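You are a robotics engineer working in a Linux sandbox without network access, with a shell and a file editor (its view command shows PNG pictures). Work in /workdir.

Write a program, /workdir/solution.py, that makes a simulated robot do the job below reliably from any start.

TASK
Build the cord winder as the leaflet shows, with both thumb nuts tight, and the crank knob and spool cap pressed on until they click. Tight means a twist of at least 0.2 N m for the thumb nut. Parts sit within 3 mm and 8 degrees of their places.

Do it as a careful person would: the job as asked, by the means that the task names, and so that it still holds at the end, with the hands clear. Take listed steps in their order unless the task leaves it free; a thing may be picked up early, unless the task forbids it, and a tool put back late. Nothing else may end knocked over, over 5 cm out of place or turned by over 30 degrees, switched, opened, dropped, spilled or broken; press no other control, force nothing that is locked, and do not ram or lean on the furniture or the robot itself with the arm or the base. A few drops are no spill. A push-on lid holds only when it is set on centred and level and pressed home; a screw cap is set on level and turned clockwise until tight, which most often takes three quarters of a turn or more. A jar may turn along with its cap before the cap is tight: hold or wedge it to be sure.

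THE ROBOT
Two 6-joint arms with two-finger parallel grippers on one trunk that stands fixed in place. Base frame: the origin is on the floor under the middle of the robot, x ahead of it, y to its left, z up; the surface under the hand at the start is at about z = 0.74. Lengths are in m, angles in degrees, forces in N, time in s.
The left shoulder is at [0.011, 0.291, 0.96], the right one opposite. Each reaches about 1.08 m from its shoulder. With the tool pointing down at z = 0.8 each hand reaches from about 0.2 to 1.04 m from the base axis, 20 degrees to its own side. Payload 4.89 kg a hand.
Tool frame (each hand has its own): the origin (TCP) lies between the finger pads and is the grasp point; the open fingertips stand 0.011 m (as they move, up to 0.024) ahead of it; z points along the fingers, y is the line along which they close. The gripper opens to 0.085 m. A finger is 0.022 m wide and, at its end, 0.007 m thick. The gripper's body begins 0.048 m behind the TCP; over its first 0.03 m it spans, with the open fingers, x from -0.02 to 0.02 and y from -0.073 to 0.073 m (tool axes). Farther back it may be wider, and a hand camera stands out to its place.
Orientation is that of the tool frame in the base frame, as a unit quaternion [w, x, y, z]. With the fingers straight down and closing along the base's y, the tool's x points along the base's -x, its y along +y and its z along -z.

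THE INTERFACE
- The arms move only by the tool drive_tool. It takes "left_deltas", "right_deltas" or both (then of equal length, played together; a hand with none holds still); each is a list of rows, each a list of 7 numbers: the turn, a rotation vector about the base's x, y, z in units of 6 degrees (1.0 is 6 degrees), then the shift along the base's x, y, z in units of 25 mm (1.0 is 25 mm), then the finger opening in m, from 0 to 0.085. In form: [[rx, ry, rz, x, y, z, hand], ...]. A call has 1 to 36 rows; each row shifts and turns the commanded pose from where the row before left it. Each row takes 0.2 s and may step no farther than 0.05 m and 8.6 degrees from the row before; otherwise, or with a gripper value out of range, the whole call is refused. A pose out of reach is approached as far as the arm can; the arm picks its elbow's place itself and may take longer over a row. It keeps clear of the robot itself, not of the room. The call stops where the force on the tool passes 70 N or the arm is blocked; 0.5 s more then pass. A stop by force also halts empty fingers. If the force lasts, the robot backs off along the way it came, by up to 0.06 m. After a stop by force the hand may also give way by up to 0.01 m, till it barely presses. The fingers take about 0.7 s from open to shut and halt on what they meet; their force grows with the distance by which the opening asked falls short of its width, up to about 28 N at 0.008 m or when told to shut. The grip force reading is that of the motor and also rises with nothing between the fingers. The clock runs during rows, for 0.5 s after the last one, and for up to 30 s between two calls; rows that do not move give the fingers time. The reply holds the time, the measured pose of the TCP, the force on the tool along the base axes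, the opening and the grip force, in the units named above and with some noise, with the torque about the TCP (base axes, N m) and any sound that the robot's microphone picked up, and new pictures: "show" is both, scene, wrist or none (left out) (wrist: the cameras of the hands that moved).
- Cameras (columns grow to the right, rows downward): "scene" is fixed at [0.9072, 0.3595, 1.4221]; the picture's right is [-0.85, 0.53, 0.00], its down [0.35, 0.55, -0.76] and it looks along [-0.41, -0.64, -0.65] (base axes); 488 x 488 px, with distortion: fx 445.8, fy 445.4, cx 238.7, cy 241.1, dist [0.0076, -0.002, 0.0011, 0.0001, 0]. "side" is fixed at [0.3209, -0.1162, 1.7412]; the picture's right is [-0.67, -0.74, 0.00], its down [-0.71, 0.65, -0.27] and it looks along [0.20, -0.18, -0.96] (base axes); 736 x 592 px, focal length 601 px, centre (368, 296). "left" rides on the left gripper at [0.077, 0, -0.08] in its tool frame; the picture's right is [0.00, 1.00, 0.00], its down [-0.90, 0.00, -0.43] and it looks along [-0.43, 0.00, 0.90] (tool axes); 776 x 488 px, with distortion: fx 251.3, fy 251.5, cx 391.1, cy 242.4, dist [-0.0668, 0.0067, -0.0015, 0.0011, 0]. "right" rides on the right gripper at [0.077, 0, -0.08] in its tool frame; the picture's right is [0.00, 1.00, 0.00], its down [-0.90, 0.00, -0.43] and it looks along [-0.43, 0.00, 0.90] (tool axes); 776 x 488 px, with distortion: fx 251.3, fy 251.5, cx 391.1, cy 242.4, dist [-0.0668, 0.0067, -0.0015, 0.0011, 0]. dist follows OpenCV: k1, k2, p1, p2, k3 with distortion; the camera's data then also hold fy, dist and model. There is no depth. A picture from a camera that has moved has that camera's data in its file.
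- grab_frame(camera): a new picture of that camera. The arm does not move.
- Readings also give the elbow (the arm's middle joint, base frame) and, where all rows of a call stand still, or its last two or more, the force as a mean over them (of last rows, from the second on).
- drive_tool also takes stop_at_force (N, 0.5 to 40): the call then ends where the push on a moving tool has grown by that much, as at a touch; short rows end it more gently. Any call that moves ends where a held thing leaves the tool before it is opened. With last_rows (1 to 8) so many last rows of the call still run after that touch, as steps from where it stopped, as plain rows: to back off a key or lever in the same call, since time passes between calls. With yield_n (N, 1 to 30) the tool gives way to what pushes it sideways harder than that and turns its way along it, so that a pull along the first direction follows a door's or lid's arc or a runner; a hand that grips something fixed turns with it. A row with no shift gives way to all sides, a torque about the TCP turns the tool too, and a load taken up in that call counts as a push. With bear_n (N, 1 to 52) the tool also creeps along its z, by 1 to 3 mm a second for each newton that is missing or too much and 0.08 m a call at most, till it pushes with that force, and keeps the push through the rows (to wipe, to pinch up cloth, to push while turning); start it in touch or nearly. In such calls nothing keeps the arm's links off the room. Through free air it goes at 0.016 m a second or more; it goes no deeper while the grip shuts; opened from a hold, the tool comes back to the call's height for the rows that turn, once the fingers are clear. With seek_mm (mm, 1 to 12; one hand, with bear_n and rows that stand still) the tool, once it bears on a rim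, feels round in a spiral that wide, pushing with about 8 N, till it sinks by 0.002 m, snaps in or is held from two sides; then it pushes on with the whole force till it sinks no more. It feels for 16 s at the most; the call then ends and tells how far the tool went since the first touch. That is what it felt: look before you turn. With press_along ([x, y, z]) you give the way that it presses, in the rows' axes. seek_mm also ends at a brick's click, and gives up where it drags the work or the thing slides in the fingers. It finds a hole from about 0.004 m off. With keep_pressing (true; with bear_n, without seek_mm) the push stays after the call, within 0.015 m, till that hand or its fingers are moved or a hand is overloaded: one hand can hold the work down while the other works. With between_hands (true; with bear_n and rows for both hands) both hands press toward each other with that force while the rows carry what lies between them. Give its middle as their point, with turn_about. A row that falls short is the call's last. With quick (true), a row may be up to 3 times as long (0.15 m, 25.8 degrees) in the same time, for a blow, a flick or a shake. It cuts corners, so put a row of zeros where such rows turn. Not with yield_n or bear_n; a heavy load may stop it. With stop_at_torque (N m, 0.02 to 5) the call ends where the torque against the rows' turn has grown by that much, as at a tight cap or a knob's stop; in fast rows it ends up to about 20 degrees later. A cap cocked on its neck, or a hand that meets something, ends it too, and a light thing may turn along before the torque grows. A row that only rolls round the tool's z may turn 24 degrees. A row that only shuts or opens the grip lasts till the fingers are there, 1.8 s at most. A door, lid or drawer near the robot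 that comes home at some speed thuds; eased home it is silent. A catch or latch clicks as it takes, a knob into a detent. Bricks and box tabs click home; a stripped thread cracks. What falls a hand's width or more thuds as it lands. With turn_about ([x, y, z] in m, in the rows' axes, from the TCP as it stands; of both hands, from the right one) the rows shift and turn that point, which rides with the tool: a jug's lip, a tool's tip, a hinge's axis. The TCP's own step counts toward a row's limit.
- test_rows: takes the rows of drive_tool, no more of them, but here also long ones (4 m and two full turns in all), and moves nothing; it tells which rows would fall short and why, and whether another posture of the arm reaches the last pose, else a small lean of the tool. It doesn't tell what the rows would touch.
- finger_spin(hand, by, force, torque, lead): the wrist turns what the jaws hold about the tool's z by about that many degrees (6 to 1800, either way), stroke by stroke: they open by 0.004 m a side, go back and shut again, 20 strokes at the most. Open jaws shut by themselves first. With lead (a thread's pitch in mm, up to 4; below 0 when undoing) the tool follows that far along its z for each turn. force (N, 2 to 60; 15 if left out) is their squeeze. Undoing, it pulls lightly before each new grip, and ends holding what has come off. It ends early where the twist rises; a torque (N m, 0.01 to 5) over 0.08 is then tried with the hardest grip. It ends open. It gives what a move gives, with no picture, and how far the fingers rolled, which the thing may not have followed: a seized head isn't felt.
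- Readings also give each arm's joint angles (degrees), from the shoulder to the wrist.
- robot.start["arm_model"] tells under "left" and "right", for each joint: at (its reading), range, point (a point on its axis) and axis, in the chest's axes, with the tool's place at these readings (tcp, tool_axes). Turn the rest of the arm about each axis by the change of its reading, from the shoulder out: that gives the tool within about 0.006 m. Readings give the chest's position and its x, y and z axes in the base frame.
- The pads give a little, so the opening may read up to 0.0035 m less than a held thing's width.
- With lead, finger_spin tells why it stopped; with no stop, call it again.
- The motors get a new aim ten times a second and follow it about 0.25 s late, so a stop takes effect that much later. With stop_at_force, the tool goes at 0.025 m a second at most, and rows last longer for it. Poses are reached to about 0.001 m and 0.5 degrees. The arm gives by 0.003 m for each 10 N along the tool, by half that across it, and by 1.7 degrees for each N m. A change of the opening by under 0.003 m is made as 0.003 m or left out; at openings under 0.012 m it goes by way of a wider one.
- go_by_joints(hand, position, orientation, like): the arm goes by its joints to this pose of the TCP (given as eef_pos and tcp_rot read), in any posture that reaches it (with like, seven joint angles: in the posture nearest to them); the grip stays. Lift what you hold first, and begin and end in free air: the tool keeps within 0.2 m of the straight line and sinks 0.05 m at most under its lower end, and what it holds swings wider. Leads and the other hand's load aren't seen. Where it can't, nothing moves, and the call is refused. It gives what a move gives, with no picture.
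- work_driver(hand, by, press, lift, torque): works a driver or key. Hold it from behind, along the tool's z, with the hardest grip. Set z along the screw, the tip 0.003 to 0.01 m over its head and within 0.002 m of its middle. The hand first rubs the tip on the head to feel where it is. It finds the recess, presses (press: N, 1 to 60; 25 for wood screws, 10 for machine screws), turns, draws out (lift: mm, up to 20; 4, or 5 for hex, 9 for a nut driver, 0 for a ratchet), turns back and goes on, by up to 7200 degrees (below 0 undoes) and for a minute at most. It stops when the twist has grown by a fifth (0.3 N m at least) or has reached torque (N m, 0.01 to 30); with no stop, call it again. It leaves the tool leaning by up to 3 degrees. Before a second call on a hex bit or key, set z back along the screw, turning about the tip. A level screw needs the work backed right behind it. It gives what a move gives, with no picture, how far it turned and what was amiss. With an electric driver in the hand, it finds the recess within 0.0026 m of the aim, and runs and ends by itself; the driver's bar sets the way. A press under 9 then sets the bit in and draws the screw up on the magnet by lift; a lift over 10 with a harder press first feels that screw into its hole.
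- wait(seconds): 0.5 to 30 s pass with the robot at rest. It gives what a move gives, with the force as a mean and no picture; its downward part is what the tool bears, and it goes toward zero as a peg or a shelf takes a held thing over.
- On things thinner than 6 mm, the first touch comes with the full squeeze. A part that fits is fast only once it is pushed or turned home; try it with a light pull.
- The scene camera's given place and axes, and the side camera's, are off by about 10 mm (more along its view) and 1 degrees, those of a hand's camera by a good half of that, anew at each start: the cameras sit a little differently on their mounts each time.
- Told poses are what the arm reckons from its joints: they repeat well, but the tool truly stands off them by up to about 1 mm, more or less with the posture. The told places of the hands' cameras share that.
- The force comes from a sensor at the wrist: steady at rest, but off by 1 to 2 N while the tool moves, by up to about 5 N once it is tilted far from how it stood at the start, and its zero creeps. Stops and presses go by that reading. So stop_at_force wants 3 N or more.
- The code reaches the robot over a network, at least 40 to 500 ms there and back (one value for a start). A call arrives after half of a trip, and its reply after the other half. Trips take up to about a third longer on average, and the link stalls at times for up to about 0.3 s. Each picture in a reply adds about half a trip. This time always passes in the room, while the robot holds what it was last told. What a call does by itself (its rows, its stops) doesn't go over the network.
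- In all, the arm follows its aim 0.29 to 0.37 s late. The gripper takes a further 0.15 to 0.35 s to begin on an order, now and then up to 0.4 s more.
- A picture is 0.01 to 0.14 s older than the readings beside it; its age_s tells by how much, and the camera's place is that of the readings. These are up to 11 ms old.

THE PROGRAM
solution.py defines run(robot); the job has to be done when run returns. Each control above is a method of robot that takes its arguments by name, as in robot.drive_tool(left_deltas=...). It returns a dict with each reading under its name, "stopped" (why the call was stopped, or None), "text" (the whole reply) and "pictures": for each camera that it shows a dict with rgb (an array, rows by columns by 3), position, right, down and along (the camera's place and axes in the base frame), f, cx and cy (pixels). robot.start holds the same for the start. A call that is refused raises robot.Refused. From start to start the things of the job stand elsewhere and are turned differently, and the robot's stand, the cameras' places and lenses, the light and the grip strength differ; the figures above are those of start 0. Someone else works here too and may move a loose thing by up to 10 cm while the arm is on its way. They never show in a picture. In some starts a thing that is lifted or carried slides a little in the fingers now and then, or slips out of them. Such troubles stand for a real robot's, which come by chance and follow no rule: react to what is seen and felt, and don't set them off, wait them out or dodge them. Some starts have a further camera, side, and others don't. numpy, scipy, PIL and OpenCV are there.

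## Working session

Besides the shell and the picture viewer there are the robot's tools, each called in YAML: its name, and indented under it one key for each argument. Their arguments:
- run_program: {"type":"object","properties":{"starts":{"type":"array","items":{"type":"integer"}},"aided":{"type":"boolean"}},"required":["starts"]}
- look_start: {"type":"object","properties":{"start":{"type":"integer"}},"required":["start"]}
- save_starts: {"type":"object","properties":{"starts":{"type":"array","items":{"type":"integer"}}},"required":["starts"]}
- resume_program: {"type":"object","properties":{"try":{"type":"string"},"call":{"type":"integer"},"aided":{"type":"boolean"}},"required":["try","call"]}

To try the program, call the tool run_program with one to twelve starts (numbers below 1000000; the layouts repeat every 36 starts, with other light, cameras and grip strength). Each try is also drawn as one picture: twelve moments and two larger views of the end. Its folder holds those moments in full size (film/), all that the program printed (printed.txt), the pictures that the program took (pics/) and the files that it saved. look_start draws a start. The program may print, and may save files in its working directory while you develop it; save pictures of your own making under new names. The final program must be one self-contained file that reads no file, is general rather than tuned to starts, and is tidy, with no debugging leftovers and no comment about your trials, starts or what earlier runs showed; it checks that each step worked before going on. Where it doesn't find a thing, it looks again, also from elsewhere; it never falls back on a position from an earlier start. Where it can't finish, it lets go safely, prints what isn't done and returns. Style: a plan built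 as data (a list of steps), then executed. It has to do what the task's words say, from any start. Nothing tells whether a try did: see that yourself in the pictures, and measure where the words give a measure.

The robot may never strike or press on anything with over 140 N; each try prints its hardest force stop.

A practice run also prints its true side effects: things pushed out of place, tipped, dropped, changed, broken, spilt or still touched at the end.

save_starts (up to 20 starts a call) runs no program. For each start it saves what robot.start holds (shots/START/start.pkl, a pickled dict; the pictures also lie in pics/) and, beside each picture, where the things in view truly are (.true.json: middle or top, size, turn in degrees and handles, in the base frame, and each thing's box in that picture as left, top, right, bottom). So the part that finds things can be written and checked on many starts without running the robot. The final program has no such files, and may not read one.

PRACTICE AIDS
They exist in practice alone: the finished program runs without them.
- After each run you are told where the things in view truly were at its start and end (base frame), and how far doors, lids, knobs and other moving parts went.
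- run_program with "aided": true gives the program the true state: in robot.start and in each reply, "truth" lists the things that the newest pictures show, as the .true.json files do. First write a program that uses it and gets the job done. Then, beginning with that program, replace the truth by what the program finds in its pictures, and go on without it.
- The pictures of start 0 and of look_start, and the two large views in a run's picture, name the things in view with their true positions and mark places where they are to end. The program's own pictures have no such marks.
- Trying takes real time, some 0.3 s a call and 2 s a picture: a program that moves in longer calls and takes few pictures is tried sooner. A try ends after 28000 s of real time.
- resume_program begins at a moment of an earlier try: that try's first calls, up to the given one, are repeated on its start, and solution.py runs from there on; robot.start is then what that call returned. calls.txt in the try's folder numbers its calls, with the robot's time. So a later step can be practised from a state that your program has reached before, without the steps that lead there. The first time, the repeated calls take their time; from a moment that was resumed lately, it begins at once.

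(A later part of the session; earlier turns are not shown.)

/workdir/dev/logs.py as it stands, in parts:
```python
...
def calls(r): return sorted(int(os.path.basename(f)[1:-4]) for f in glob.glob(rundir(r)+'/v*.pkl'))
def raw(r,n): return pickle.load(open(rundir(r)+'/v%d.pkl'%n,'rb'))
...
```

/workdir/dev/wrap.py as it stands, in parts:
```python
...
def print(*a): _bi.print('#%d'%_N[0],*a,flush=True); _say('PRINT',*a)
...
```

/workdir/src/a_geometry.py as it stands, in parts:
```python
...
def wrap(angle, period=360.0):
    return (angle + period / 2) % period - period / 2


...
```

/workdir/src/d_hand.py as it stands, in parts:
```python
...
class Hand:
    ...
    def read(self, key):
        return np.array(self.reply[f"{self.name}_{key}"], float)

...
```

```bash
cd /workdir && cat build.sh && for f in dev/wrap.py dev/t_plan.py dev/t_hunt.py dev/drops.py dev/hunt.sh dev/t_slide.py dev/t_survey.py dev/logs.py dev/lg.sh dev/x_drop.py dev/x_stop.py dev/lib.py; do echo "=== $f"; cat $f; done
```

```text
#!/bin/sh
# ./build.sh            -> final solution.py ;  ./build.sh dev [state.pkl] [extra.py] -> with logging
cd /workdir; cat src/*.py > solution.py
if [ "$1" = dev ]; then cat dev/wrap.py >> solution.py
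  [ -n "$2" ] && echo "_RESUME='/workdir/$2'" >> solution.py
  [ -n "$3" ] && cat $3 >> solution.py
fi
python -m py_compile solution.py; rm -rf __pycache__
=== dev/wrap.py


# ======== dev logging (not part of the final program)
import pickle as _pickle, time as _time, traceback as _tb, builtins as _bi, os as _os
np.set_printoptions(precision=1,suppress=True,linewidth=200)
_LOG=open('dev.log','a'); _N=[0]; _VIEWS=[0]; _B=[None]; _T0=_time.process_time(); _CLOCK=[0]
def _say(*a): _bi.print('#%d t%.0f'%(_N[0],_CLOCK[0]),*a,file=_LOG,flush=True)
def print(*a): _bi.print('#%d'%_N[0],*a,flush=True); _say('PRINT',*a)
def _rel(a,b):
    d=inverse(a)@b; return np.r_[d[:3,3]*1000,np.degrees(cv2.Rodrigues(d[:3,:3])[0].ravel())]
class _Robot:
    def __init__(s,r): s.r=r; s.start=r.start; s.Refused=r.Refused
    def __getstate__(s): return {}
    def __getattr__(s,k):
        if k.startswith('__'): raise AttributeError(k)
        def f(**kw):
            r=getattr(s.r,k)(**kw); _N[0]+=1; _CLOCK[0]=r.get('clock',_CLOCK[0])
            h='left' if 'left_deltas' in kw else 'right'
            opts={a:b for a,b in kw.items() if not a.endswith('deltas') and a!='show'}
            extra=[l for l in r['text'].split('\n') if not l.startswith(('left','right','clock','chest','stopped'))]
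            if (opts and 'stop_at_torque' not in opts) or r['stopped'] or extra:
                _say('  ',k[:6],h,opts,np.array(r[h+'_eef_pos'])*1000,'F',np.array(r[h+'_force']),'w%.1f'%(r[h+'_width']*1000),(r['stopped'] or '').split('; the comm')[0].replace('the force on the tool changed by as much as was asked','force')[:220],'|'.join(extra)[:200])
            for hh,p in r.get('pictures',{}).items():
                q=dict(p); q['rgb']=cv2.imencode('.png',p['rgb'])[1]
                b=_B[0]
                _pickle.dump(dict(picture=q,hand=hh,width=r[hh+'_width'],truth=r.get('truth'),mount=getattr(b,hh).mount.step,things=[(t.kind,t.frame) for t in b.things]),open('v%d.pkl'%_N[0],'wb'))
            return r
        return f
def _trace(cls,name,after=None,before=None):
    f=getattr(cls,name)
    def g(self,*a,**k):
        st=before(self,*a) if before else None
        out=f(self,*a,**k)
        if after: after(self,out,st,*a)
        return out
    setattr(cls,name,g)
_trace(Bench,'survey',lambda s,o,st:_say('survey',s.left.mount.step*1000,s.right.mount.step*1000,[(t.kind,*(t.frame[:2,3]*1000).round().astype(int).tolist()) for t in s.things]))
_trace(Bench,'recognise',lambda s,o,st,p,v:_say(' recognise',p.kind,o,_rel(st,p.frame)[[0,1,5]],'%.2f'%agreement(p,[v],s.things)),lambda s,p,v:p.frame)
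_trace(Bench,'choose_grasp',lambda s,o,st,p,*a:_say(' grasp',p.kind,o[0].name,'lean',o[1].lean,'roll %.0f'%o[0].roll(p.frame@o[1].tool)))
_trace(Bench,'close_on',lambda s,o,st,h,p,g:_say(' held',p.kind,'w%.1f'%(h.read('width')*1000),_rel(inverse(g.tool),h.hold)))
_trace(Bench,'review_hold',lambda s,o,st,h,v:_say(' hold',_rel(st,h.hold),'%.2f'%agreement(h.load,[v],s.things)),lambda s,h,v:h.hold)
_trace(Bench,'seek',lambda s,o,st,h,p:_say(' seek',p.kind,p.middle*1000,'->',s.things[-1].kind,s.things[-1].middle*1000))
_trace(Bench,'set_down',lambda s,o,st,h:_say(' set down',st.kind,st.middle*1000),lambda s,h:h.load)
_trace(Builder,'look_at_winder',lambda s,o,st,v:_say(' base',_rel(st,s.named('base').frame)[[0,1,5]],'%.2f'%agreement(s.named('base'),[v],s.things)),lambda s,v:s.named('base').frame)
_trace(Builder,'study_base',lambda s,o,st,p:_say(' mount',s.right.mount.step*1000))
_trace(Builder,'lower',lambda s,o,st,p:_say(' lowered',min((_rel(f,s.right.load.frame) for f in s.seats(p)),key=lambda d:abs(d[5]))))
_trace(Builder,'wiggle',lambda s,o,st,*a:_say(' wiggle',a,'sank %.1f'%((st-s.right.load.frame[2,3])*1000)),lambda s,*a:s.right.load.frame[2,3])
_trace(Builder,'free_arc',lambda s,o,st,p:_say(' arc',np.array(o)-yaw_of(s.named('base').frame)))
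_trace(Builder,'confirm',lambda s,o,st,step,p:_say(' confirmed',p.kind,'%.2f'%agreement(p,[s.right.view()],s.things),'yaw %.1f'%yaw_of(inverse(s.named('base').frame)@p.frame)))
def _save(s,step):
    _say('STEP',step.action,step.kind,'cpu %.0f'%(_time.process_time()-_T0))
    _pickle.dump(dict(step=PLAN.index(step),things=[(t.kind,t.frame,t in s.built) for t in s.things],clutter=s.clutter,hands=[(h.mount.step,h.aim,h.opening) for h in (s.left,s.right)]),open('state%d.pkl'%_N[0],'wb'))
_trace(Builder,'carry_out',None,_save)
_RESUME=None
_init=Builder.__init__
def _new(s,robot):
    _init(s,robot); _B[0]=s
    if _RESUME:
        d=_pickle.load(open(_RESUME,'rb')); _N[0]=int(_RESUME.split('state')[-1][:-4]); del PLAN[:d['step']]
        for k,f,b in d['things']:
            s.things.append(Thing(k,f)); s.built+=[s.things[-1]]*b
        s.clutter=d['clutter']
        for h,(m,a,o) in zip((s.left,s.right),d['hands']): h.mount.step=m; h.mount.doubt=1.5*MM; h.aim=a; h.opening=o
        s.survey=lambda:s.__dict__.pop('survey')
Builder.__init__=_new
_run=run
def run(robot):
    try: _run(_Robot(robot))
    except Exception: _say(_tb.format_exc()); raise
    _say('END cpu %.0f'%(_time.process_time()-_T0))
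=== dev/t_plan.py
# kinematic stand-in: runs the whole plan on a layout without vision, checking reach, roll and collisions
exec(open('/workdir/dev/logs.py').read())
import io,contextlib
def layout(n):
    T=[]
    for f in glob.glob('/workdir/shots/%d/pics/*.true.json'%n): T+=json.load(open(f))['things']
    th=truth_things([{'truth':T}])
    f='/workdir/runs/005_start%d/stock.pkl'%n; cl=np.zeros(WORK_AREA.counts,bool)
    if os.path.exists(f):
        s,cl=pickle.load(open(f,'rb')); return [Thing(k,fr) for k,fr in s],cl
    f='/workdir/dev/stock/%d.pkl'%n
    if os.path.exists(f):
        s,cl=pickle.load(open(f,'rb')); return [Thing(k,fr) for k,fr in s],cl
    return th,cl
class FV:
    def __init__(s,t): s.tool=t
def fake(n):
    things,cl=layout(n); start=pickle.load(open('/workdir/shots/%d/start.pkl'%n,'rb'))
    class Rb: pass
    Rb.start=start; b=Builder(Rb); b.things,b.clutter=things,cl; b.notes=[]; b.rows=0
    b.survey=lambda:None
    G=globals(); G['fit']=G['turn_to_fit']=G['calibrate']=lambda *a,**k:None; G['agreement']=lambda *a,**k:1
    def patch(h):
        h.aim=tool_pose((0.36,0.52*h.side,1.05),0) if h.side>0 else tool_pose((.69,-.36,1.05),0)
        def read(key):
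            if key=='width': return h.grasp.width if h.load else h.fw
        h.read=read; h.fw=0
        def drive(frames,**o):
            other=[t for t in b.things if t is not h.load and not(h.load and h.load.kind=='crank knob' and t.kind=='crank' and h.load in b.built)]
            for f in frames[::-2]:
                b.rows+=1
                sl,arm=h.fold(f)
                if sl<0: b.notes.append('%s reach %.0f %s'%(b.now,sl*1000,h.name))
                if abs(h.roll(f))>168: b.notes.append('%s roll'%b.now)
                body=apply(f,gripper(round(max(h.opening,h.grasp.width if h.load else 0)/MM)).skin[::7])
                if h.load and not o and f[2,3]>h.aim[2,3]-1: pass
                for t in other:
                    if np.linalg.norm(t.middle-f[:3,3])>t.shape.radius+(.5 if t.kind=="leaflet" else .16): continue
                    if h.opening==0 and not h.load: continue
                    d=t.shape.distance(apply(inverse(t.frame),body)).min(); da=t.shape.distance(apply(inverse(t.frame),arm)).min()
                    if d<(1 if t.kind!='leaflet' else 8)*MM and t is not b.target: b.notes.append('%s hits %s %.0f'%(b.now,t.kind,d*1000))
                    if da<.058: b.notes.append('%s arm hits %s %.0f'%(b.now,t.kind,da*1000))
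            h.aim=frames[-1]
            if h.load: h.load.frame=h.aim@h.hold
        h.drive=drive; h.view=lambda:FV(h.aim)
        def feel(depth,force=4,stride=0):
            if h.load and b.mode=='seat': drive([raised(h.aim,-b.height_over_seat(b.step,h.load))]); h.clicked=True
            elif h.load: drive([raised(h.aim,TABLE-h.load.frame[2,3])])
            return True
        h.feel_down=feel
        def roll_by(*st,**o):
            for turn,op in st:
                h.opening=op; drive([nudged(h.aim,np.radians([0,0,0,0,0,t])) for t in np.linspace(0,turn,6)])
            return 'x'
        h.roll_by=roll_by; h.take=lambda r:r
    Hand.frame=property(lambda s:s.aim)
    patch(b.left); patch(b.right); b.target=None
    Rb.finger_spin=staticmethod(lambda **k:{'stopped':'torque asked'})
    def wrapm(name,pre=None,post=None):
        f=getattr(b,name)
        def g(*a):
            if pre: pre(*a)
            o=f(*a)
            if post: post(o,*a)
            return o
        setattr(b,name,g)
    def pre_close(h,p,g): h.fw=g.width; b.target=p; b.log.append('%s%s'%(p.kind[:1]+p.kind.split()[-1][:3],'' if h is b.right and not g.lean else '/%s%d'%(h.name[0].upper(),g.lean)))
    wrapm('close_on',pre_close); wrapm('lower',lambda s:setattr(b,'mode','seat'),lambda o,s:setattr(b,'mode',''))
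    wrapm('free_arc',None,lambda o,s:b.log.append('arc%d'%(o[0]-o[1])))
    wrapm('reach_round',lambda h,p,g:setattr(b,'target',p))
    b.mode=''; b.log=[]; b.find_crank_=b.find_crank; b.find_crank=lambda v:yaw_of(inverse(b.named('base').frame)@b.named('crank').frame)
    out=io.StringIO()
    with contextlib.redirect_stdout(out):
        for step in PLAN:
            b.now,b.step=step.kind,step
            if not b.carry_out(step): b.notes.append('FAILED '+step.kind); break
    from collections import Counter
    worst={}
    for x in b.notes:
        w=x.split(); key=' '.join(t for t in w if not t.lstrip('-').isdigit()); val=[int(t) for t in w if t.lstrip('-').isdigit()]
        worst[key]=min(worst.get(key,999),val[0] if val else 0)
    print(n,len(things),'rows',b.rows,[x for x in b.log if '/' in x or x.startswith('arc')],worst,dict(Counter(out.getvalue().splitlines())),flush=True)
    Hand.frame=FRAME
FRAME=Hand.frame
if __name__=='__main__':
    for n in map(int,sys.argv[1:]): fake(n)
=== dev/t_hunt.py
exec(open('/workdir/dev/drops.py').read())
import time
cs=cases(); sel=sys.argv[1:]
if sel and sel[0] in '01': cs=cs[int(sel[0])::2]; sel=sel[1:]
ims=[]
for r in cs:
    if sel and r['tag'] not in sel and r['kind'].replace(' ','_') not in sel: continue
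    far,near=views_of(r); k=r['kind']; known=[t for i,t in enumerate(near[0].things) if i!=r['index']]; tc=np.array(r['truth']['centre'])
    t0=time.time(); P=Patch(r['place'],.28); pl=P.place(np.moveaxis(np.indices(P.counts),0,-1)); fav=(1-.8*ndimage.binary_dilation(r['clutter'],iterations=2)[WORK_AREA.cells(pl.reshape(-1,2))].reshape(P.counts))/(1+(np.linalg.norm(pl-r['place'][:2],axis=2)/.2)**2); L=lumps(k,far,P,known,fav,4)
    d=[np.linalg.norm((p-tc)[:2])*1000 for p,s in L]; rank=int(np.argmin(d)) if d else -1
    L2=lumps(k,near,Patch(r['spot'],.05),known,1.,1); spot=L2[0][0] if L2 else r['spot']; t1=time.time()
    b=find_anyhow(k,near+far*(k=='bridge'),spot,known); t2=time.time()
    tilt=r['truth']['tilt']; tilt=min(tilt,180-tilt) if k in SAME_BOTH_WAYS_UP else tilt
    e=(b.middle-tc)*1000; bad=np.abs(e).max()>2.5 or abs(lean_of(b.frame)-tilt)>5
    print('%-7s %-12s tilt %3d far: rank %d d %3.0f %s | near d %2.0f | err %s dtilt %4.0f agr %.2f  %.0f+%.0fs %s'%(r['tag'],k,tilt,rank,min(d or [999]),' '.join('%.2f'%s for p,s in L),np.linalg.norm(spot-tc)*1000,e,lean_of(b.frame)-tilt,agreement(b,near,known),t1-t0,t2-t1,'BAD' if bad else ''),flush=True)
    if sel: ims+=[cv2.resize(crop(v,[b],tc,int(min(200,SHAPES[k].radius*2400)),3,known,label=r['tag']),(300,300),interpolation=cv2.INTER_AREA) for v in near]
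if ims: sheet(ims,6)
=== dev/drops.py
exec(open('/workdir/dev/logs.py').read())
def cases():
    out=[]
    for rd in sorted(glob.glob('/workdir/runs/016_*')):
        if not os.path.exists(rd+'/drops.pkl'): continue
        recs,cl=pickle.load(open(rd+'/drops.pkl','rb'))
        for r in recs: r.update(rd=rd,clutter=cl,tag='%s#%d'%(rd.split('start')[-1],r['n2'])); out.append(r)
    return out
def views_of(r):
    ns=calls(r['rd']); far=[getview(r['rd'],n) for n in ns if r['n0']<n<=r['n1']]; near=[getview(r['rd'],n) for n in ns if r['n1']<n<=r['n2']]
    return far,near
=== dev/hunt.sh
export OMP_NUM_THREADS=1 OPENBLAS_NUM_THREADS=1; cd /workdir; (python dev/t_hunt.py 0 > /tmp/h0.txt 2>&1 & python dev/t_hunt.py 1 > /tmp/h1.txt 2>&1; wait); cat /tmp/h0.txt /tmp/h1.txt | sort -k2,3 | sed 's/  */ /g' > /tmp/h.txt; grep -E "BAD|far: rank [^0]|Error|rank 0 d [3-9][0-9] |rank 0 d [0-9]{3}" /tmp/h.txt; wc -l /tmp/h.txt
=== dev/t_slide.py
exec(open('/workdir/dev/logs.py').read())
import re
rows=[]
def run_(rd):
    log=open(rd+'/dev.log').read().splitlines(); cur=None
    for l in log:
        m=re.match(r'#(\d+) t(\d+)\s+(held|hold)\s*(.*)',l)
        if not m or not os.path.exists(rd+'/v%s.pkl'%m[1]): continue
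        n=int(m[1]); v=getview(rd,n)
        if m[3]=='held': cur=m[4].split(' w')[0]; ref=None
        ts=[t for t in v.truth if NAMES.get(t['name'],t['name'])==cur]
        if not ts: continue
        t=min(ts,key=lambda t:np.linalg.norm(np.array(t['centre'])-v.tool[:3,3])); loc=apply(inverse(v.tool),t['centre'])*1000
        if m[3]=='held':
            p=min((x for x in v.things if x.kind==cur),key=lambda x:np.linalg.norm(x.middle-v.tool[:3,3])); idx=v.things.index(p)
            fit(p,[v],spread((3,3,0),(0,0,5)),blockers=v.things); hold=inverse(v.tool)@p.frame; ref=loc; like=agreement(p,[v],v.things,CREASES); continue
        if ref is None: continue
        p=v.things[idx]; p.frame=v.tool@hold; a0=agreement(p,[v],v.things,CREASES)
        al=[agreement(Thing(cur,v.tool@pose((0,0,d*MM))@hold),[v],[x for x in v.things if x is not p],CREASES) for d in DS]
        k=int(np.argmax(np.where(np.abs(DS)>1.9,al,0)))
        q=Thing(cur,p.frame); fit(p,[v],spread((2,2,0),(0,0,2)),(2,1.5),v.things,pose(p.middle,axes=v.tool[:3,:3])); a1=agreement(p,[v],v.things,CREASES)
        rows.append((os.path.basename(rd)[9:],n,cur,loc-ref,like,a0,a1,np.linalg.norm(p.middle-q.middle)*1000,DS[k],al[k]))
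DS=np.arange(-10,10.1,.5)
for r in sorted(glob.glob('runs/015*')): run_(r)
ok=[r for r in rows if np.abs(r[3]).max()<2]; print(len(rows),len(ok))
f=lambda r:print('%s#%d %-12s true %s like %.2f same %.2f fit %.2f moved %.1f | alt %.1f %.2f'%r)
for r in rows:
    if np.abs(r[3]).max()>=2: f(r)
print('--- unslid, worst')
for r in sorted(ok,key=lambda r:r[6]/r[4])[:6]+sorted(ok,key=lambda r:r[6]/max(r[9],.01))[:6]+sorted(ok,key=lambda r:-r[7])[:4]: f(r)
=== dev/t_survey.py
exec(open('/workdir/dev/labelled.py').read())
np.set_printoptions(precision=1,suppress=True,linewidth=200)
tiles=[]
for path in LAB:
    _,things,M0=labelled(path); views,M,_=load(path); views=[v for v in views if v.tag=='survey']
    class Rb: start=pickle.load(open(path,'rb'))[0][1]
    b=Builder(Rb); b.left.mount,b.right.mount=M['left'],M['right']; b.overview=lambda:views; t0=time.time(); b.survey()
    errs=[(min(np.linalg.norm(t.frame[:2,3]-o.frame[:2,3]) for o in things if o.kind==t.kind)*1000,t.kind) for t in b.things]
    print(path.split('/')[-2],len(b.things),[(k,round(e)) for e,k in errs if e>2.5],'dM',*[((M[h].step-M0[h].step)*1000) for h in M],[round(wrap(yaw_of(b.named(k).frame)-yaw_of([o for o in things if o.kind==k][0].frame))) for k in ('base','bridge','crank','cord guide')],round(time.time()-t0))
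    T=b.terrain(); tiles.append(cv2.resize(np.clip(np.dstack([T.heights[False]]*2+[T.heights[True]])-TABLE,0,.1)**.5*800,None,fx=.6,fy=.6)[::-1,::-1])
    pickle.dump(([(t.kind,t.frame) for t in b.things],b.clutter),open(path.replace('log.pkl','stock.pkl'),'wb'))
cv2.imwrite('/tmp/a.png',np.vstack([np.hstack(tiles[i:i+4]) for i in (0,4,8)]))
=== dev/logs.py
exec(open('/workdir/dev/data.py').read())
np.set_printoptions(precision=1,suppress=True,linewidth=200)
def rundir(r):
    return r if os.path.isdir(str(r)) else glob.glob('/workdir/runs/%03d_start%s'%(int(str(r).split('_')[0]),(str(r).split('_')+['*'])[1]))[0]
def calls(r): return sorted(int(os.path.basename(f)[1:-4]) for f in glob.glob(rundir(r)+'/v*.pkl'))
def raw(r,n): return pickle.load(open(rundir(r)+'/v%d.pkl'%n,'rb'))
def getview(r,n):
    d=raw(r,n); p=dict(d['picture']); p['rgb']=cv2.imdecode(p['rgb'],1)
    m=Mount(); m.step=d['mount']; m.doubt=1.5*MM
    v=View(p,m,d['width']); v.rgb=p['rgb']; v.truth=d['truth']; v.things=[Thing(k,f) for k,f in d['things']]; v.hand=d['hand']
    return v
def rel(a,b):
    d=inverse(a)@b; return np.r_[d[:3,3]*1000,np.degrees(cv2.Rodrigues(d[:3,:3])[0].ravel())]
def crop(v,things,centre,half=70,S=4,blockers=(),label=''):
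    c=v.project(np.array([centre]))[0].astype(int); H,W=v.image.shape[:2]
    x=int(np.clip(c[0]-half,0,W-2*half)); y=int(np.clip(c[1]-half,0,H-2*half))
    im=draw(v,things,blockers,S,(x,y,x+2*half,y+2*half)); cv2.putText(im,str(label),(4,16),0,.55,(0,255,255),1); return im
def sheet(ims,cols,path='/workdir/t.png'):
    ims=list(ims); ims+= [np.zeros_like(ims[0])]*(-len(ims)%cols)
    cv2.imwrite(path,np.vstack([np.hstack(ims[i:i+cols]) for i in range(0,len(ims),cols)]))
def history(r,names):
    last={}
    for n in calls(r):
        for i,t in enumerate(raw(r,n)['truth'] or []):
            if t['name'] in names:
                s=(t['centre'],t['yaw'],t['tilt'],t['foot_top_z'])
                if s not in last.setdefault(t['name'],[])[-2:]: print(n,t['name'],*s); last[t['name']].append(s)
=== dev/lg.sh
#!/bin/sh
# lg.sh run_start from to
awk -v a=$2 -v b=$3 '{n=substr($1,2)+0; if(n>=a&&n<=b) print}' runs/$(echo $1 | awk -F_ '{printf "%03d_start%s",$1,$2}')/dev.log | sed "s/drive_ right //; s/drive_ left/L/; s/'stop_at_force': /sf/; s/'bear_n': /bear/; s/stopped in row/row/; s/ (right hand)//; s/np.float64//g; s/  */ /g" | cut -c1-${4:-150}
=== dev/x_drop.py
# data collection: drop each part in a random way, then picture it
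_NAMES={'winder base':'base','gear bridge':'bridge','empty spool':'spool'}
def _run(robot):
    b=Builder(robot); b.survey(); b.carry_out(PLAN[0]); h=b.right
    rng=np.random.default_rng(int(robot.start['right_eef_pos'][0]*1e6)+int(b.things[1].frame[0,3]*1e5))
    todo=[t for t in b.things if t.kind not in('base','leaflet')]; rng.shuffle(todo); recs=[]
    for part in todo:
        try:
            b.loose=lambda k:part
            hh,g=b.choose_grasp(part,lambda g:0)
            if hh is not h or g.lean: continue
            b.pick_up(part.kind,lambda g:0)
            ter=b.terrain(); base=b.named('base')
            for _ in range(300):
                near=rng.random()<0.25
                place=apply(base.frame,(rng.uniform(-.13,.13),rng.uniform(-.06,.06),0)) if near else np.array([rng.uniform(.45,.85),rng.uniform(-.6,.05),TABLE])
                tool=tool_pose(place+UP*(rng.uniform(.075,.11)+near*.02),h.azimuth(tool_pose(place,0))+rng.uniform(-120,120))
                lean=rng.uniform(-35,50) if part.kind!='bridge' else rng.uniform(-8,8)
                tool=tool@pose(axes=Rotation.from_euler('yx',[lean,rng.uniform(-35,35)],degrees=True).as_matrix())
                if ter.hazard(h,tool,.085,.05)<3 and ter.room(apply(tool@h.hold,part.shape.skin),.01).min()>.02 and (near or ter.crowding(place+ring(.04,.002))==0): break
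            else: b.set_down(h); continue
            b.travel(h,tool); h.load=None; h.set_fingers(.085); h.go(rest=8)
            b.things.remove(part); n0=_N[0]
            h.go(raised(h.aim,.04))
            far=b.look_round(h,place); n1=_N[0]
            ts=[t for t in h.reply['truth'] if _NAMES.get(t['name'],t['name'])==part.kind and all(np.linalg.norm(np.array(t['centre'])[:2]-o.middle[:2])>.008 for o in b.things if o.kind==part.kind)]
            if not ts: _say('gone',part.kind); continue
            t=min(ts,key=lambda t:np.linalg.norm(t['centre']-place)); spot=np.array(t['centre'])+rng.normal(0,.003,3)
            part.frame=pose((*spot[:2],max(TABLE,t['foot_top_z'][0])),t['yaw']); b.things.append(part); b.built.append(part)
            b.look_round(h,spot,.06,.04)
            _say('DROP',part.kind,t['centre'],t['yaw'],t['tilt'],t['foot_top_z'],'rolled %.0f'%(1000*np.linalg.norm((spot-place)[:2])))
            recs.append(dict(kind=part.kind,n0=n0,n1=n1,n2=_N[0],place=place,spot=spot,truth=t,index=len(b.things)-1)); _pickle.dump((recs,b.clutter),open('drops.pkl','wb'))
        except Setback as e:
            _say('SETBACK',e)
            if h.load: b.set_down(h)
            h.go(raised(h.aim,.06))
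=== dev/x_stop.py
_loose=Bench.loose
def _l(s,k):
    try: return _loose(s,k)
    except Setback as e:
        global ATTEMPTS; ATTEMPTS=1; s.survey=lambda:None; raise
Bench.loose=_l
=== dev/lib.py
import sys,glob,pickle,os,json,time
for _f in sorted(glob.glob('/workdir/src/*.py')):
    exec(compile(open(_f).read(),_f,'exec'))
```

```bash
cd /workdir && ls runs/ && ls runs/015_start6 | head -30; cat runs/015_start6/printed.txt | tail -20
```

```text
003_start0
004_start0
005_start1
005_start14
005_start2
005_start21
005_start24
005_start25
005_start26
005_start28
005_start32
005_start33
005_start6
005_start9
006_start0
007_start0
008_start0
009_start0
010_start0
011_start0
012_start0
013_start0
014_start0
015_start1
015_start14
015_start16
015_start21
015_start22
015_start25
015_start26
015_start28
015_start3
015_start32
015_start6
015_start9
016_start0
016_start14
016_start22
016_start26
016_start28
016_start32
016_start6
016_start9
calls.txt
dev.log
film
film.png
pics
printed.txt
solution.py
state109.pkl
state149.pkl
state16.pkl
state19.pkl
state213.pkl
state234.pkl
state32.pkl
state60.pkl
state96.pkl
v10.pkl
v100.pkl
v101.pkl
v102.pkl
v103.pkl
v109.pkl
v11.pkl
v111.pkl
v112.pkl
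v113.pkl
v114.pkl
v115.pkl
v116.pkl
v12.pkl
#78 idler gear: the idler gear does not go down
#252 crank knob: the crank knob does not sit in its place
#281 crank knob: the crank knob stays out of reach
#298 crank knob: the crank knob is not where it seemed to be
#311 crank knob: the crank knob is not where it seemed to be
#324 crank knob: the crank knob is not where it seemed to be
#324 Not done: press_on crank knob, put_on spool, press_on spool cap, put_on cord guide, turn_crank crank
```

```bash
cd /workdir && for d in runs/015_*; do echo "$d: $(tail -1 $d/printed.txt | cut -c1-120)"; done; dev/lg.sh 15_9 0 400 170 | head -170
```

```text
runs/015_start1: #267 Not done: put_on crank, press_on crank knob, put_on spool, press_on spool cap, put_on cord guide, turn_crank crank
runs/015_start14: #147 Not done: screw_on thumb nut, screw_on thumb nut, put_on crank, press_on crank knob, put_on spool, press_on spool c
runs/015_start16: #314 Not done: press_on crank knob, put_on spool, press_on spool cap, put_on cord guide, turn_crank crank
runs/015_start21: #300 The cord winder is built.
runs/015_start22: <run_path>.Setback: there is no room to set the idler gear down
runs/015_start25: #298 The cord winder is built.
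runs/015_start26: <run_path>.Setback: there is no room to set the cord guide down
runs/015_start28: #167 Not done: screw_on thumb nut, screw_on thumb nut, put_on crank, press_on crank knob, put_on spool, press_on spool c
runs/015_start3: #67 Not done: put_on large gear, put_on spindle gear, put_on idler gear, put_on bridge, screw_on thumb nut, screw_on thu
runs/015_start32: #374 Not done: put_on cord guide, turn_crank crank
runs/015_start6: #324 Not done: press_on crank knob, put_on spool, press_on spool cap, put_on cord guide, turn_crank crank
runs/015_start9: #270 Not done: press_on crank knob, put_on spool, press_on spool cap, put_on cord guide, turn_crank crank
#16 t38 survey [-2.8 5.8 -5.3 5. 7. 0.8] [-2.1 3.1 6.6 -4.7 2.4 -0.5] [('leaflet', 902, -427), ('base', 624, -356), ('bridge', 496, -447), ('large gear', 426, -176), ('id
#16 t38 STEP study_base base cpu 22
#19 t70 mount [-2.6 3. 7.3 -5.6 2.3 2.9]
#19 t70 STEP put_on large gear cpu 23
#20 t72 grasp large gear right lean 0 roll 98
#21 t75 recognise large gear True [ 0.5 -0.8 56. ] 0.48
#21 t75 grasp large gear right lean 0 roll -6
#23 t85 {sf6} [ 426.9 -176.6 774.9] F [0. 0. 0.6] w41.6 
#24 t87 held large gear w18.0 [-0.1 0.3 0.5 0.1 -0.1 -0.3]
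#25 t91 base [-0. 0.1 -0. ] 0.81
#25 t91 hold [ 0.1 -0.1 -0. 0. 0. 0.1] 0.47
#26 t93 base [ 0.2 0.1 -0. ] 0.78
#26 t93 hold [-0.1 0. 0. 0. 0. 0.4] 0.46
#28 t97 {sf4} [ 633.9 -309.6 798.8] F [-0.3 0.7 -0.6] w18.0 row 9: force 
#29 t101 {bear4} [ 633.4 -309.7 790.3] F [-1.9 2. 5.6] w18.0 
#29 t101 wiggle (0.0005, 0.0) sank 8.5
#30 t103 {sf4} [ 633.4 -309.6 790.3] F [ 0.4 0.3 -0.1] w18.0 row 3: force 
#31 t104 {bear4} [ 633.5 -309.7 790.3] F [-1.2 2. 2.9] w18.0 
#31 t104 lowered [ 0.5 -0.4 -0.2 -0.3 0. 0. ]
#34 t109 base [-0.3 -0.1 0.1] 0.72
#34 t109 confirmed large gear 0.52 yaw -120.8
#34 t109 STEP put_on spindle gear cpu 24
#35 t111 grasp spindle gear right lean 0 roll 91
#36 t115 recognise spindle gear True [ 0.3 -0.1 -0.4] 0.44
#36 t115 grasp spindle gear right lean 0 roll 50
#38 t123 {sf6} [ 749.5 -182.4 775.4] F [ 0.1 -0.1 -0.2] w40.0 
#39 t124 held spindle gear w15.6 [ 0.4 0.4 0.1 -0.1 -0.3 -0.8]
#40 t128 base [ 0.2 0.2 -0.1] 0.62
#40 t128 hold [ 0.1 0.1 0. -0. 0. -1. ] 0.67
#41 t129 base [ 0.1 -0.1 0. ] 0.62
#41 t129 hold [ 0. 0. -0. -0. 0. 0.3] 0.63
#44 t134 {sf4} [ 618.1 -387.8 806.8] F [ 0.7 0.3 -0.2] w15.6 row 6: force 
#45 t138 {bear4} [ 618.2 -387.9 795.3] F [2.8 2. 0.4] w15.6 
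#45 t138 wiggle (0.0005, 0.0) sank 11.5
#46 t140 {sf4} [ 618.1 -387.7 790.8] F [1.6 0.8 1.2] w15.6 row 5: force 
#47 t142 {bear4} [ 618.3 -387.8 790.8] F [-0.6 2.1 3.1] w15.6 
#47 t142 lowered [ 0.6 0.5 -0.1 0.1 -0. -0.1]
#50 t146 base [-1. -0. 0.] 0.64
#50 t146 confirmed spindle gear 0.40 yaw 125.9
#50 t146 STEP put_on idler gear cpu 26
#51 t148 grasp idler gear right lean 0 roll 105
#52 t151 recognise idler gear True [ 0.5 -0.3 -0.4] 0.56
#52 t151 grasp idler gear right lean 0 roll 105
#54 t158 {sf6} [ 655.4 -162. 763.4] F [-0.2 0.1 0.5] w67.5 
#55 t160 held idler gear w43.1 [-0.8 1.4 -0.4 -0. -0. 0.1]
#56 t164 base [ 0.5 -0.1 -0. ] 0.65
#56 t164 hold [-0. 0. -0. -0. -0. 0.1] 0.69
#57 t166 base [ 0.4 -0. 0. ] 0.66
#57 t166 hold [ 0.1 0.1 0. 0. 0. -0.4] 0.57
#60 t171 {sf4} [ 624.1 -356.9 787.7] F [ 0.3 -0.3 -0.1] w43.1 row 7: force 
#61 t175 {bear4} [ 623.9 -356.9 778.9] F [-0.8 -0.4 4.8] w43.1 
#61 t175 wiggle (0.0005, 3.0) sank 8.8
#62 t177 {sf4} [ 623.9 -356.9 778.9] F [0.4 0. 0.1] w43.1 row 3: force 
#63 t178 {bear4} [ 623.9 -356.9 778.9] F [-1. -0.5 4.9] w43.1 
#63 t178 lowered [-0.4 0.6 -0.4 0.1 0.3 -0.2]
#66 t183 base [-0.3 0.1 -0.1] 0.70
#66 t183 confirmed idler gear 0.65 yaw 57.9
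#66 t183 STEP put_on bridge cpu 27
#67 t185 grasp bridge right lean 0 roll 112
#68 t187 recognise bridge True [-0. 0.3 -0.1] 0.96
#68 t187 grasp bridge right lean 0 roll 112
#70 t194 {sf6} [ 496.4 -447.6 763.8] F [ 0.1 -0.2 -0.4] w56.1 
#71 t196 held bridge w31.9 [ 0.8 0.1 0.4 -0.1 -0.1 -0.4]
#72 t203 base [0.3 0.1 0. ] 0.86
#72 t203 hold [ 0.1 -0.1 -4.7 0. -1.4 0.1] 0.75
#73 t205 base [-0.1 -0. -0. ] 0.86
#73 t205 hold [ 0. 0. 0. 0. -0. 0.] 0.73
#76 t216 {sf4} [ 628. -339.2 795.4] F [ 0.9 0.9 -0.3] w31.9 row 36: force 
#77 t217 {bear4} [ 628. -339.2 795.4] F [0.4 0.8 2.6] w31.9 
#77 t217 lowered [ 0. 0.3 -0.6 -0.2 -0.3 -0. ]
#80 t222 base [ 0.2 0.1 -0. ] 0.87
#80 t222 confirmed bridge 0.76 yaw -0.2
#80 t222 STEP screw_on thumb nut cpu 28
#81 t223 arc [265.3 -54.7]
#81 t223 grasp thumb nut right lean 0 roll -94
#82 t227 recognise thumb nut True [ 0.6 -0.5 -1.5] 0.72
#82 t227 grasp thumb nut right lean 0 roll -86
#84 t234 {sf6} [ 588.6 -146.7 765.8] F [ 0.1 -0.8 -0.2] w49.5 
#85 t236 held thumb nut w25.3 [ 0. 0.1 0.3 -0.1 -0.2 0.5]
#86 t243 base [ 0.2 -0.9 0.3] 0.55
#86 t243 hold [ 0.2 -0.4 0. -0. -0. -0. ] 0.81
#87 t245 base [-0.3 0.2 0.1] 0.45
#87 t245 hold [-0. -0. -0. -0. -0. 0.1] 0.81
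#90 t250 {sf4} [ 645.2 -246.8 808.6] F [ 0.9 -0.1 -1.6] w25.3 row 7: force 
#91 t251 {bear4} [ 645.2 -246.8 808.6] F [-1.8 2. 4.9] w25.3 
#91 t251 lowered [-0.1 -0.3 5.5 0. -0. -0. ]
#92 t255 {bear4} [ 645.9 -246.6 808.3] F [0.3 3.3 4.4] w25.3 
#94 t262 base [-0.1 -0.3 0. ] 0.42
#110 t329 {'stop_at_torque': 0.09} [ 645.7 -247. 802.9] F [ 0.4 -0.8 0.8] w25.3 row 8: the torque grew by the amount asked 
#112 t335 base [0.1 0.2 0. ] 0.42
#114 t352 finger right {'hand': 'right', 'by': 80.0, 'force': 40, 'torque': 0.33, 'lead': 1.0} [ 645.2 -246.6 802. ] F [ 0.8 -0.5 0.1] w39.2 the twist at the wrist rose t
#116 t355 base [ 0.2 0.2 -0.4] 0.72
#116 t355 confirmed thumb nut 0.73 yaw -150.0
#116 t355 STEP screw_on thumb nut cpu 30
#117 t357 arc [230.1 130.1]
#117 t357 grasp thumb nut right lean 0 roll 98
#118 t360 recognise thumb nut True [-0.2 0.4 -1.5] 0.61
#118 t360 grasp thumb nut right lean 0 roll 76
#120 t367 {sf6} [ 797.2 -114.1 766.2] F [ 0.4 -0.5 0.1] w49.3 
#121 t369 held thumb nut w26.0 [-0.1 0.9 0.1 0.1 -0.1 -0.1]
#122 t373 base [0.3 0.5 0. ] 0.62
#122 t373 hold [-0. 0.1 -0. 0. -0. -0. ] 0.69
#123 t375 base [-0. -0.3 -0.1] 0.61
#123 t375 hold [ 0. 0.1 0. -0. 0. 0. ] 0.73
#125 t378 {sf4} [ 609.5 -431.5 808.8] F [ 2. -0.3 -2.5] w26.0 row 7: force 
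#126 t380 {bear4} [ 609.5 -431.5 808.8] F [-1.5 2.1 5.4] w26.0 
#126 t380 lowered [0.8 0.9 5.5 0.3 0.1 0. ]
#127 t384 {bear4} [ 609.1 -431.7 808.3] F [0.3 3.5 4.2] w26.0 
#129 t389 base [0.4 0.1 0.1] 0.62
#172 t506 {'stop_at_torque': 0.09} [ 608.7 -432. 802.7] F [ 1.8 -0.1 0.9] w25.3 row 5: the torque grew by the amount asked 
#174 t511 base [-0. -0.3 -0.1] 0.64
#176 t528 finger right {'hand': 'right', 'by': 80.0, 'force': 40, 'torque': 0.33, 'lead': 1.0} [ 608.7 -431.4 803.6] F [ 0.8 0.2 -0.1] w39.6 the twist at the wrist rose t
#178 t531 base [-1.4 -0.7 -0.2] 0.54
#178 t531 confirmed thumb nut 0.27 yaw 49.9
#178 t531 STEP put_on crank cpu 31
#179 t533 grasp crank right lean 0 roll 14
#180 t539 recognise crank True [-0.1 -0.2 -0.2] 0.57
#180 t539 grasp crank right lean 0 roll 13
#182 t545 {sf6} [ 698.5 -672.7 765.6] F [1. 0.4 0. ] w47.5 
#183 t547 held crank w23.5 [ 0.3 0.2 -0.2 0. 0. -1.4]
#184 t551 base [0.8 0.6 0.2] 0.89
#184 t551 hold [ 0. -0.3 0. 0. 0. 0.4] 0.57
#185 t553 base [0.1 0. 0. ] 0.89
#185 t553 hold [-0. 0.1 0. -0. 0. -0.2] 0.55
#187 t557 {sf4} [ 633.1 -310.9 814. ] F [ 1.2 -0.2 1.7] w23.5 row 7: force 
#188 t561 {bear4} [ 633.4 -310.5 804.7] F [ 0.3 -0.6 3.5] w23.5 
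#188 t561 wiggle (0.0005, 8.333333333333332) sank 9.3
#189 t563 {sf4} [ 633.4 -310.5 804.7] F [ 0.9 -0.6 1.2] w23.5 row 3: force 
#190 t564 {bear4} [ 633.4 -310.5 804.6] F [ 0. -0.3 5.7] w23.5 
#190 t564 lowered [ 0.2 -0.3 0.2 -0. -0.2 0. ]
#191 t566 {sf12} [ 633.3 -310.6 804.6] F [-0.2 0.3 5.8] w23.5 
#194 t571 base [ 0. -0.1 -0. ] 0.87
#194 t571 confirmed crank 0.58 yaw 179.4
#194 t571 STEP press_on crank knob cpu 32
#195 t573 grasp crank knob right lean 0 roll -87
#196 t576 recognise crank knob True [ 0.1 -0.1 -0.6] 0.86
#196 t576 grasp crank knob right lean 0 roll -88
#198 t583 {sf6} [ 516.6 -307.7 770.1] F [ 0.6 -0.8 0.5] w42.5 
#199 t585 held crank knob w18.7 [ 0.1 -0.4 0.2 -0.1 0.1 0.3]
#200 t588 base [ 0.1 -0.4 -0. ] 0.88
#200 t588 hold [-0.1 0.1 -0. -0. 0. 0.1] 0.74
#201 t590 base [-0.3 0.3 0. ] 0.86
#201 t590 hold [ 0.1 0.1 -0. 0. -0. -0. ] 0.76
#203 t593 {sf4} [ 640.7 -274.5 835.8] F [1.1 0.3 0.7] w18.7 row 7: force 
#204 t595 {bear4} [ 640.6 -274.3 833.7] F [ 0.7 -0.2 0.6] w18.7 
#204 t595 lowered [ 0.5 0.5 10.4 0.1 -0. 0.1]
#205 t598 {sf28} [ 641. -274.1 821.4] F [-2.4 -0.4 15.4] w18.7 heard: snap
#208 t603 base [ 0. 0. -0.] 0.88
#208 t603 PRINT crank knob: the crank knob does not sit in its place
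#208 t603 grasp crank knob right lean 0 roll -53
#209 t607 recognise crank knob True [ 0.5 1.6 -2.3] 0.54
#209 t607 grasp crank knob right lean 0 roll -56
#211 t614 {sf6} [ 640.4 -273.3 823.3] F [-0.1 -0.9 0.6] w42.5 
#212 t616 held crank knob w19.1 [ 0.2 1.3 -0.2 0.1 -0.2 1.2]
#213 t619 base [-0.1 -0.2 -0. ] 0.89
#213 t619 hold [-0. -0. -0. -0. -0. 0.] 0.54
#214 t620 base [-0. -0.1 0. ] 0.87
#214 t620 hold [-0. 0.1 0. -0. -0. 0.1] 0.50
#216 t624 {sf4} [ 642. -276.7 835.8] F [ 0.7 -0.3 0.6] w19.1 row 7: force 
#217 t626 {bear4} [ 642.2 -276.6 835.5] F [ 0.1 -0.1 4. ] w19.1 
#217 t626 lowered [ 0.2 -0.3 11.8 -0.2 0.1 0.2]
#218 t630 {sf28} [ 641.8 -273.5 819.3] F [-2.5 9.3 13.2] w18.7 
#223 t642 {sf36} [ 642.4 -275.2 832.2] F [ 0.1 -0.2 0.4] w0.0 
#223 t642 PRINT crank knob: the crank knob did not click
#224 t644 grasp crank knob right lean 0 roll -66
#225 t648 recognise crank knob False [-2.5 4.7 0.4] 0.26
#228 t658 seek crank knob [ 638.9 -267.9 802.5] -> thumb nut [ 645.4 -247.3 784.5]
#244 t699 survey [-2.8 5.8 -5.3 5. 7. 0.8] [-2.6 3. 7.3 -5.6 2.3 2.9] [('base', 623, -356), ('large gear', 633, -310), ('spindle gear', 617, -387), ('idler gear', 623, -3
#244 t699 grasp crank knob left lean 0 roll -40
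#247 t712 recognise crank knob True [ 3. -3.7 -1.3] 0.43
```

```bash
cd /workdir && export OMP_NUM_THREADS=1 OPENBLAS_NUM_THREADS=1 && cat dev/data.py && cat > /tmp/a.py <<'E'
exec(open('/workdir/dev/logs.py').read())
for r in ('15_21','15_25','15_9','15_32','15_16','15_6'):
    print(r); last=None
    for n in calls(r):
        T={t['name']:t for t in raw(r,n)['truth'] or []}
        if not all(k in T for k in ('crank','large gear','winder base')): continue
        c,g,b=T['crank'],T['large gear'],T['winder base']
        if np.linalg.norm(np.subtract(c['centre'],g['centre'])[:2])>.03 or c['foot_top_z'][0]>.782: continue
        k=T.get('crank knob'); ks=''
        if k and np.linalg.norm(np.subtract(k['centre'],g['centre'])[:2])<.05:
            d=np.subtract(k['centre'],g['centre']); ks='knob r %.1f z %.1f head %.0f tilt %s'%(np.hypot(*d[:2])*1000,k['centre'][2]*1000-740,wrap(np.degrees(np.arctan2(d[1],d[0]))-b['yaw']),k['tilt'])
        s='yaw %.0f tilt %s foot %s %s'%(wrap(c['yaw']-b['yaw']),c['tilt'],c['foot_top_z'],ks)
        if s!=last: print('  ',n,s)
        last=s
E
python /tmp/a.py 2>&1 | head -70
```

```text
exec(open('/workdir/dev/lib.py').read())
NAMES={'winder base':'base','gear bridge':'bridge','empty spool':'spool'}
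def truth_things(replies):
    T={}
    for r in replies:
        for t in r.get('truth',[]): T[(t['name'],tuple(t['centre']))]=t
    out=[]
    for t in T.values():
        k=NAMES.get(t['name'],t['name'])
        if k in SHAPES:
            p=np.array(t['centre']); p[2]=TABLE
            if k=='crank': p-=heading(t['yaw'])*0.0165
            out.append(Thing(k,pose(p,t['yaw'])))
    return out
def load(path):
    log=pickle.load(open(path,'rb')); M={'left':Mount(),'right':Mount()}; views=[]
    for tag,r in log:
        for h,p in r['pictures'].items():
            if h in M: v=View(p,M[h],r[h+'_width']); v.tag=tag; v.hand=h; v.rgb=p['rgb']; views.append(v)
    return views,M,truth_things([r for _,r in log])
def draw(view,things,blockers=(),S=2,box=None):
    im=cv2.resize((255*(view.image[:,:,::-1]/255)**.75).astype(np.uint8),None,fx=S,fy=S,interpolation=cv2.INTER_CUBIC)
    for t in things:
        e=Edges(view,t,blockers)
        for q in (e.pixels+.5)*S-.5: cv2.circle(im,(int(q[0]*8),int(q[1]*8)),5,(255,0,255),-1,cv2.LINE_AA,3)
    if box: im=im[box[1]*S:box[3]*S,box[0]*S:box[2]*S]
    return np.ascontiguousarray(im[::-1,::-1])
15_21
   220 yaw -180 tilt 3 foot [0.777, 0.81] 
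   235 yaw -180 tilt 3 foot [0.777, 0.81] knob r 37.0 z 113.0 head 178 tilt 0
   236 yaw -180 tilt 3 foot [0.777, 0.81] knob r 36.0 z 90.0 head -178 tilt 0
   247 yaw 179 tilt 3 foot [0.777, 0.81] knob r 37.0 z 66.0 head -180 tilt 3
   261 yaw 176 tilt 3 foot [0.777, 0.81] knob r 37.1 z 66.0 head 175 tilt 3
   291 yaw 175 tilt 3 foot [0.777, 0.81] knob r 37.1 z 66.0 head 175 tilt 3
   294 yaw 125 tilt 8 foot [0.774, 0.812] knob r 39.4 z 63.0 head 126 tilt 8
   297 yaw 128 tilt 9 foot [0.773, 0.812] knob r 39.4 z 63.0 head 126 tilt 9
   300 yaw 124 tilt 9 foot [0.773, 0.812] knob r 39.4 z 63.0 head 120 tilt 9
15_25
   233 yaw -180 tilt 3 foot [0.777, 0.81] 
   239 yaw -180 tilt 3 foot [0.777, 0.81] knob r 35.1 z 113.0 head 179 tilt 1
   240 yaw -180 tilt 3 foot [0.777, 0.81] knob r 35.1 z 90.0 head 179 tilt 1
   251 yaw -180 tilt 3 foot [0.777, 0.81] knob r 37.1 z 66.0 head 179 tilt 3
   298 yaw 126 tilt 8 foot [0.774, 0.812] knob r 39.1 z 63.0 head 124 tilt 8
15_9
   194 yaw -180 tilt 3 foot [0.777, 0.81] 
   200 yaw -180 tilt 3 foot [0.777, 0.81] knob r 35.7 z 113.0 head 180 tilt 0
   201 yaw -180 tilt 3 foot [0.777, 0.81] knob r 35.7 z 90.0 head 180 tilt 0
   208 yaw 179 tilt 3 foot [0.777, 0.81] knob r 36.7 z 66.0 head 180 tilt 3
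   225 yaw 124 tilt 73 foot [0.771, 0.806] knob r 43.0 z 54.0 head -169 tilt 73
15_32
   225 yaw 179 tilt 3 foot [0.777, 0.81] 
   231 yaw 179 tilt 3 foot [0.777, 0.81] knob r 36.0 z 113.0 head -180 tilt 0
   232 yaw 179 tilt 3 foot [0.777, 0.81] knob r 37.0 z 90.0 head -180 tilt 0
   239 yaw 178 tilt 3 foot [0.777, 0.81] knob r 37.0 z 66.0 head 178 tilt 3
15_16
   231 yaw -171 tilt 3 foot [0.777, 0.81] 
   237 yaw -171 tilt 3 foot [0.777, 0.81] knob r 36.0 z 113.0 head 179 tilt 0
   238 yaw -171 tilt 3 foot [0.777, 0.81] knob r 35.0 z 90.0 head 179 tilt 0
   251 yaw -172 tilt 3 foot [0.777, 0.81] 
15_6
   234 yaw 179 tilt 0 foot [0.779, 0.809] 
   240 yaw 179 tilt 0 foot [0.779, 0.809] knob r 35.7 z 113.0 head 178 tilt 0
   241 yaw 179 tilt 0 foot [0.779, 0.809] knob r 35.7 z 90.0 head 178 tilt 0
   252 yaw 175 tilt 3 foot [0.777, 0.81] knob r 36.5 z 66.0 head 176 tilt 3
   258 yaw 174 tilt 3 foot [0.777, 0.81] knob r 37.3 z 65.0 head 175 tilt 3
```

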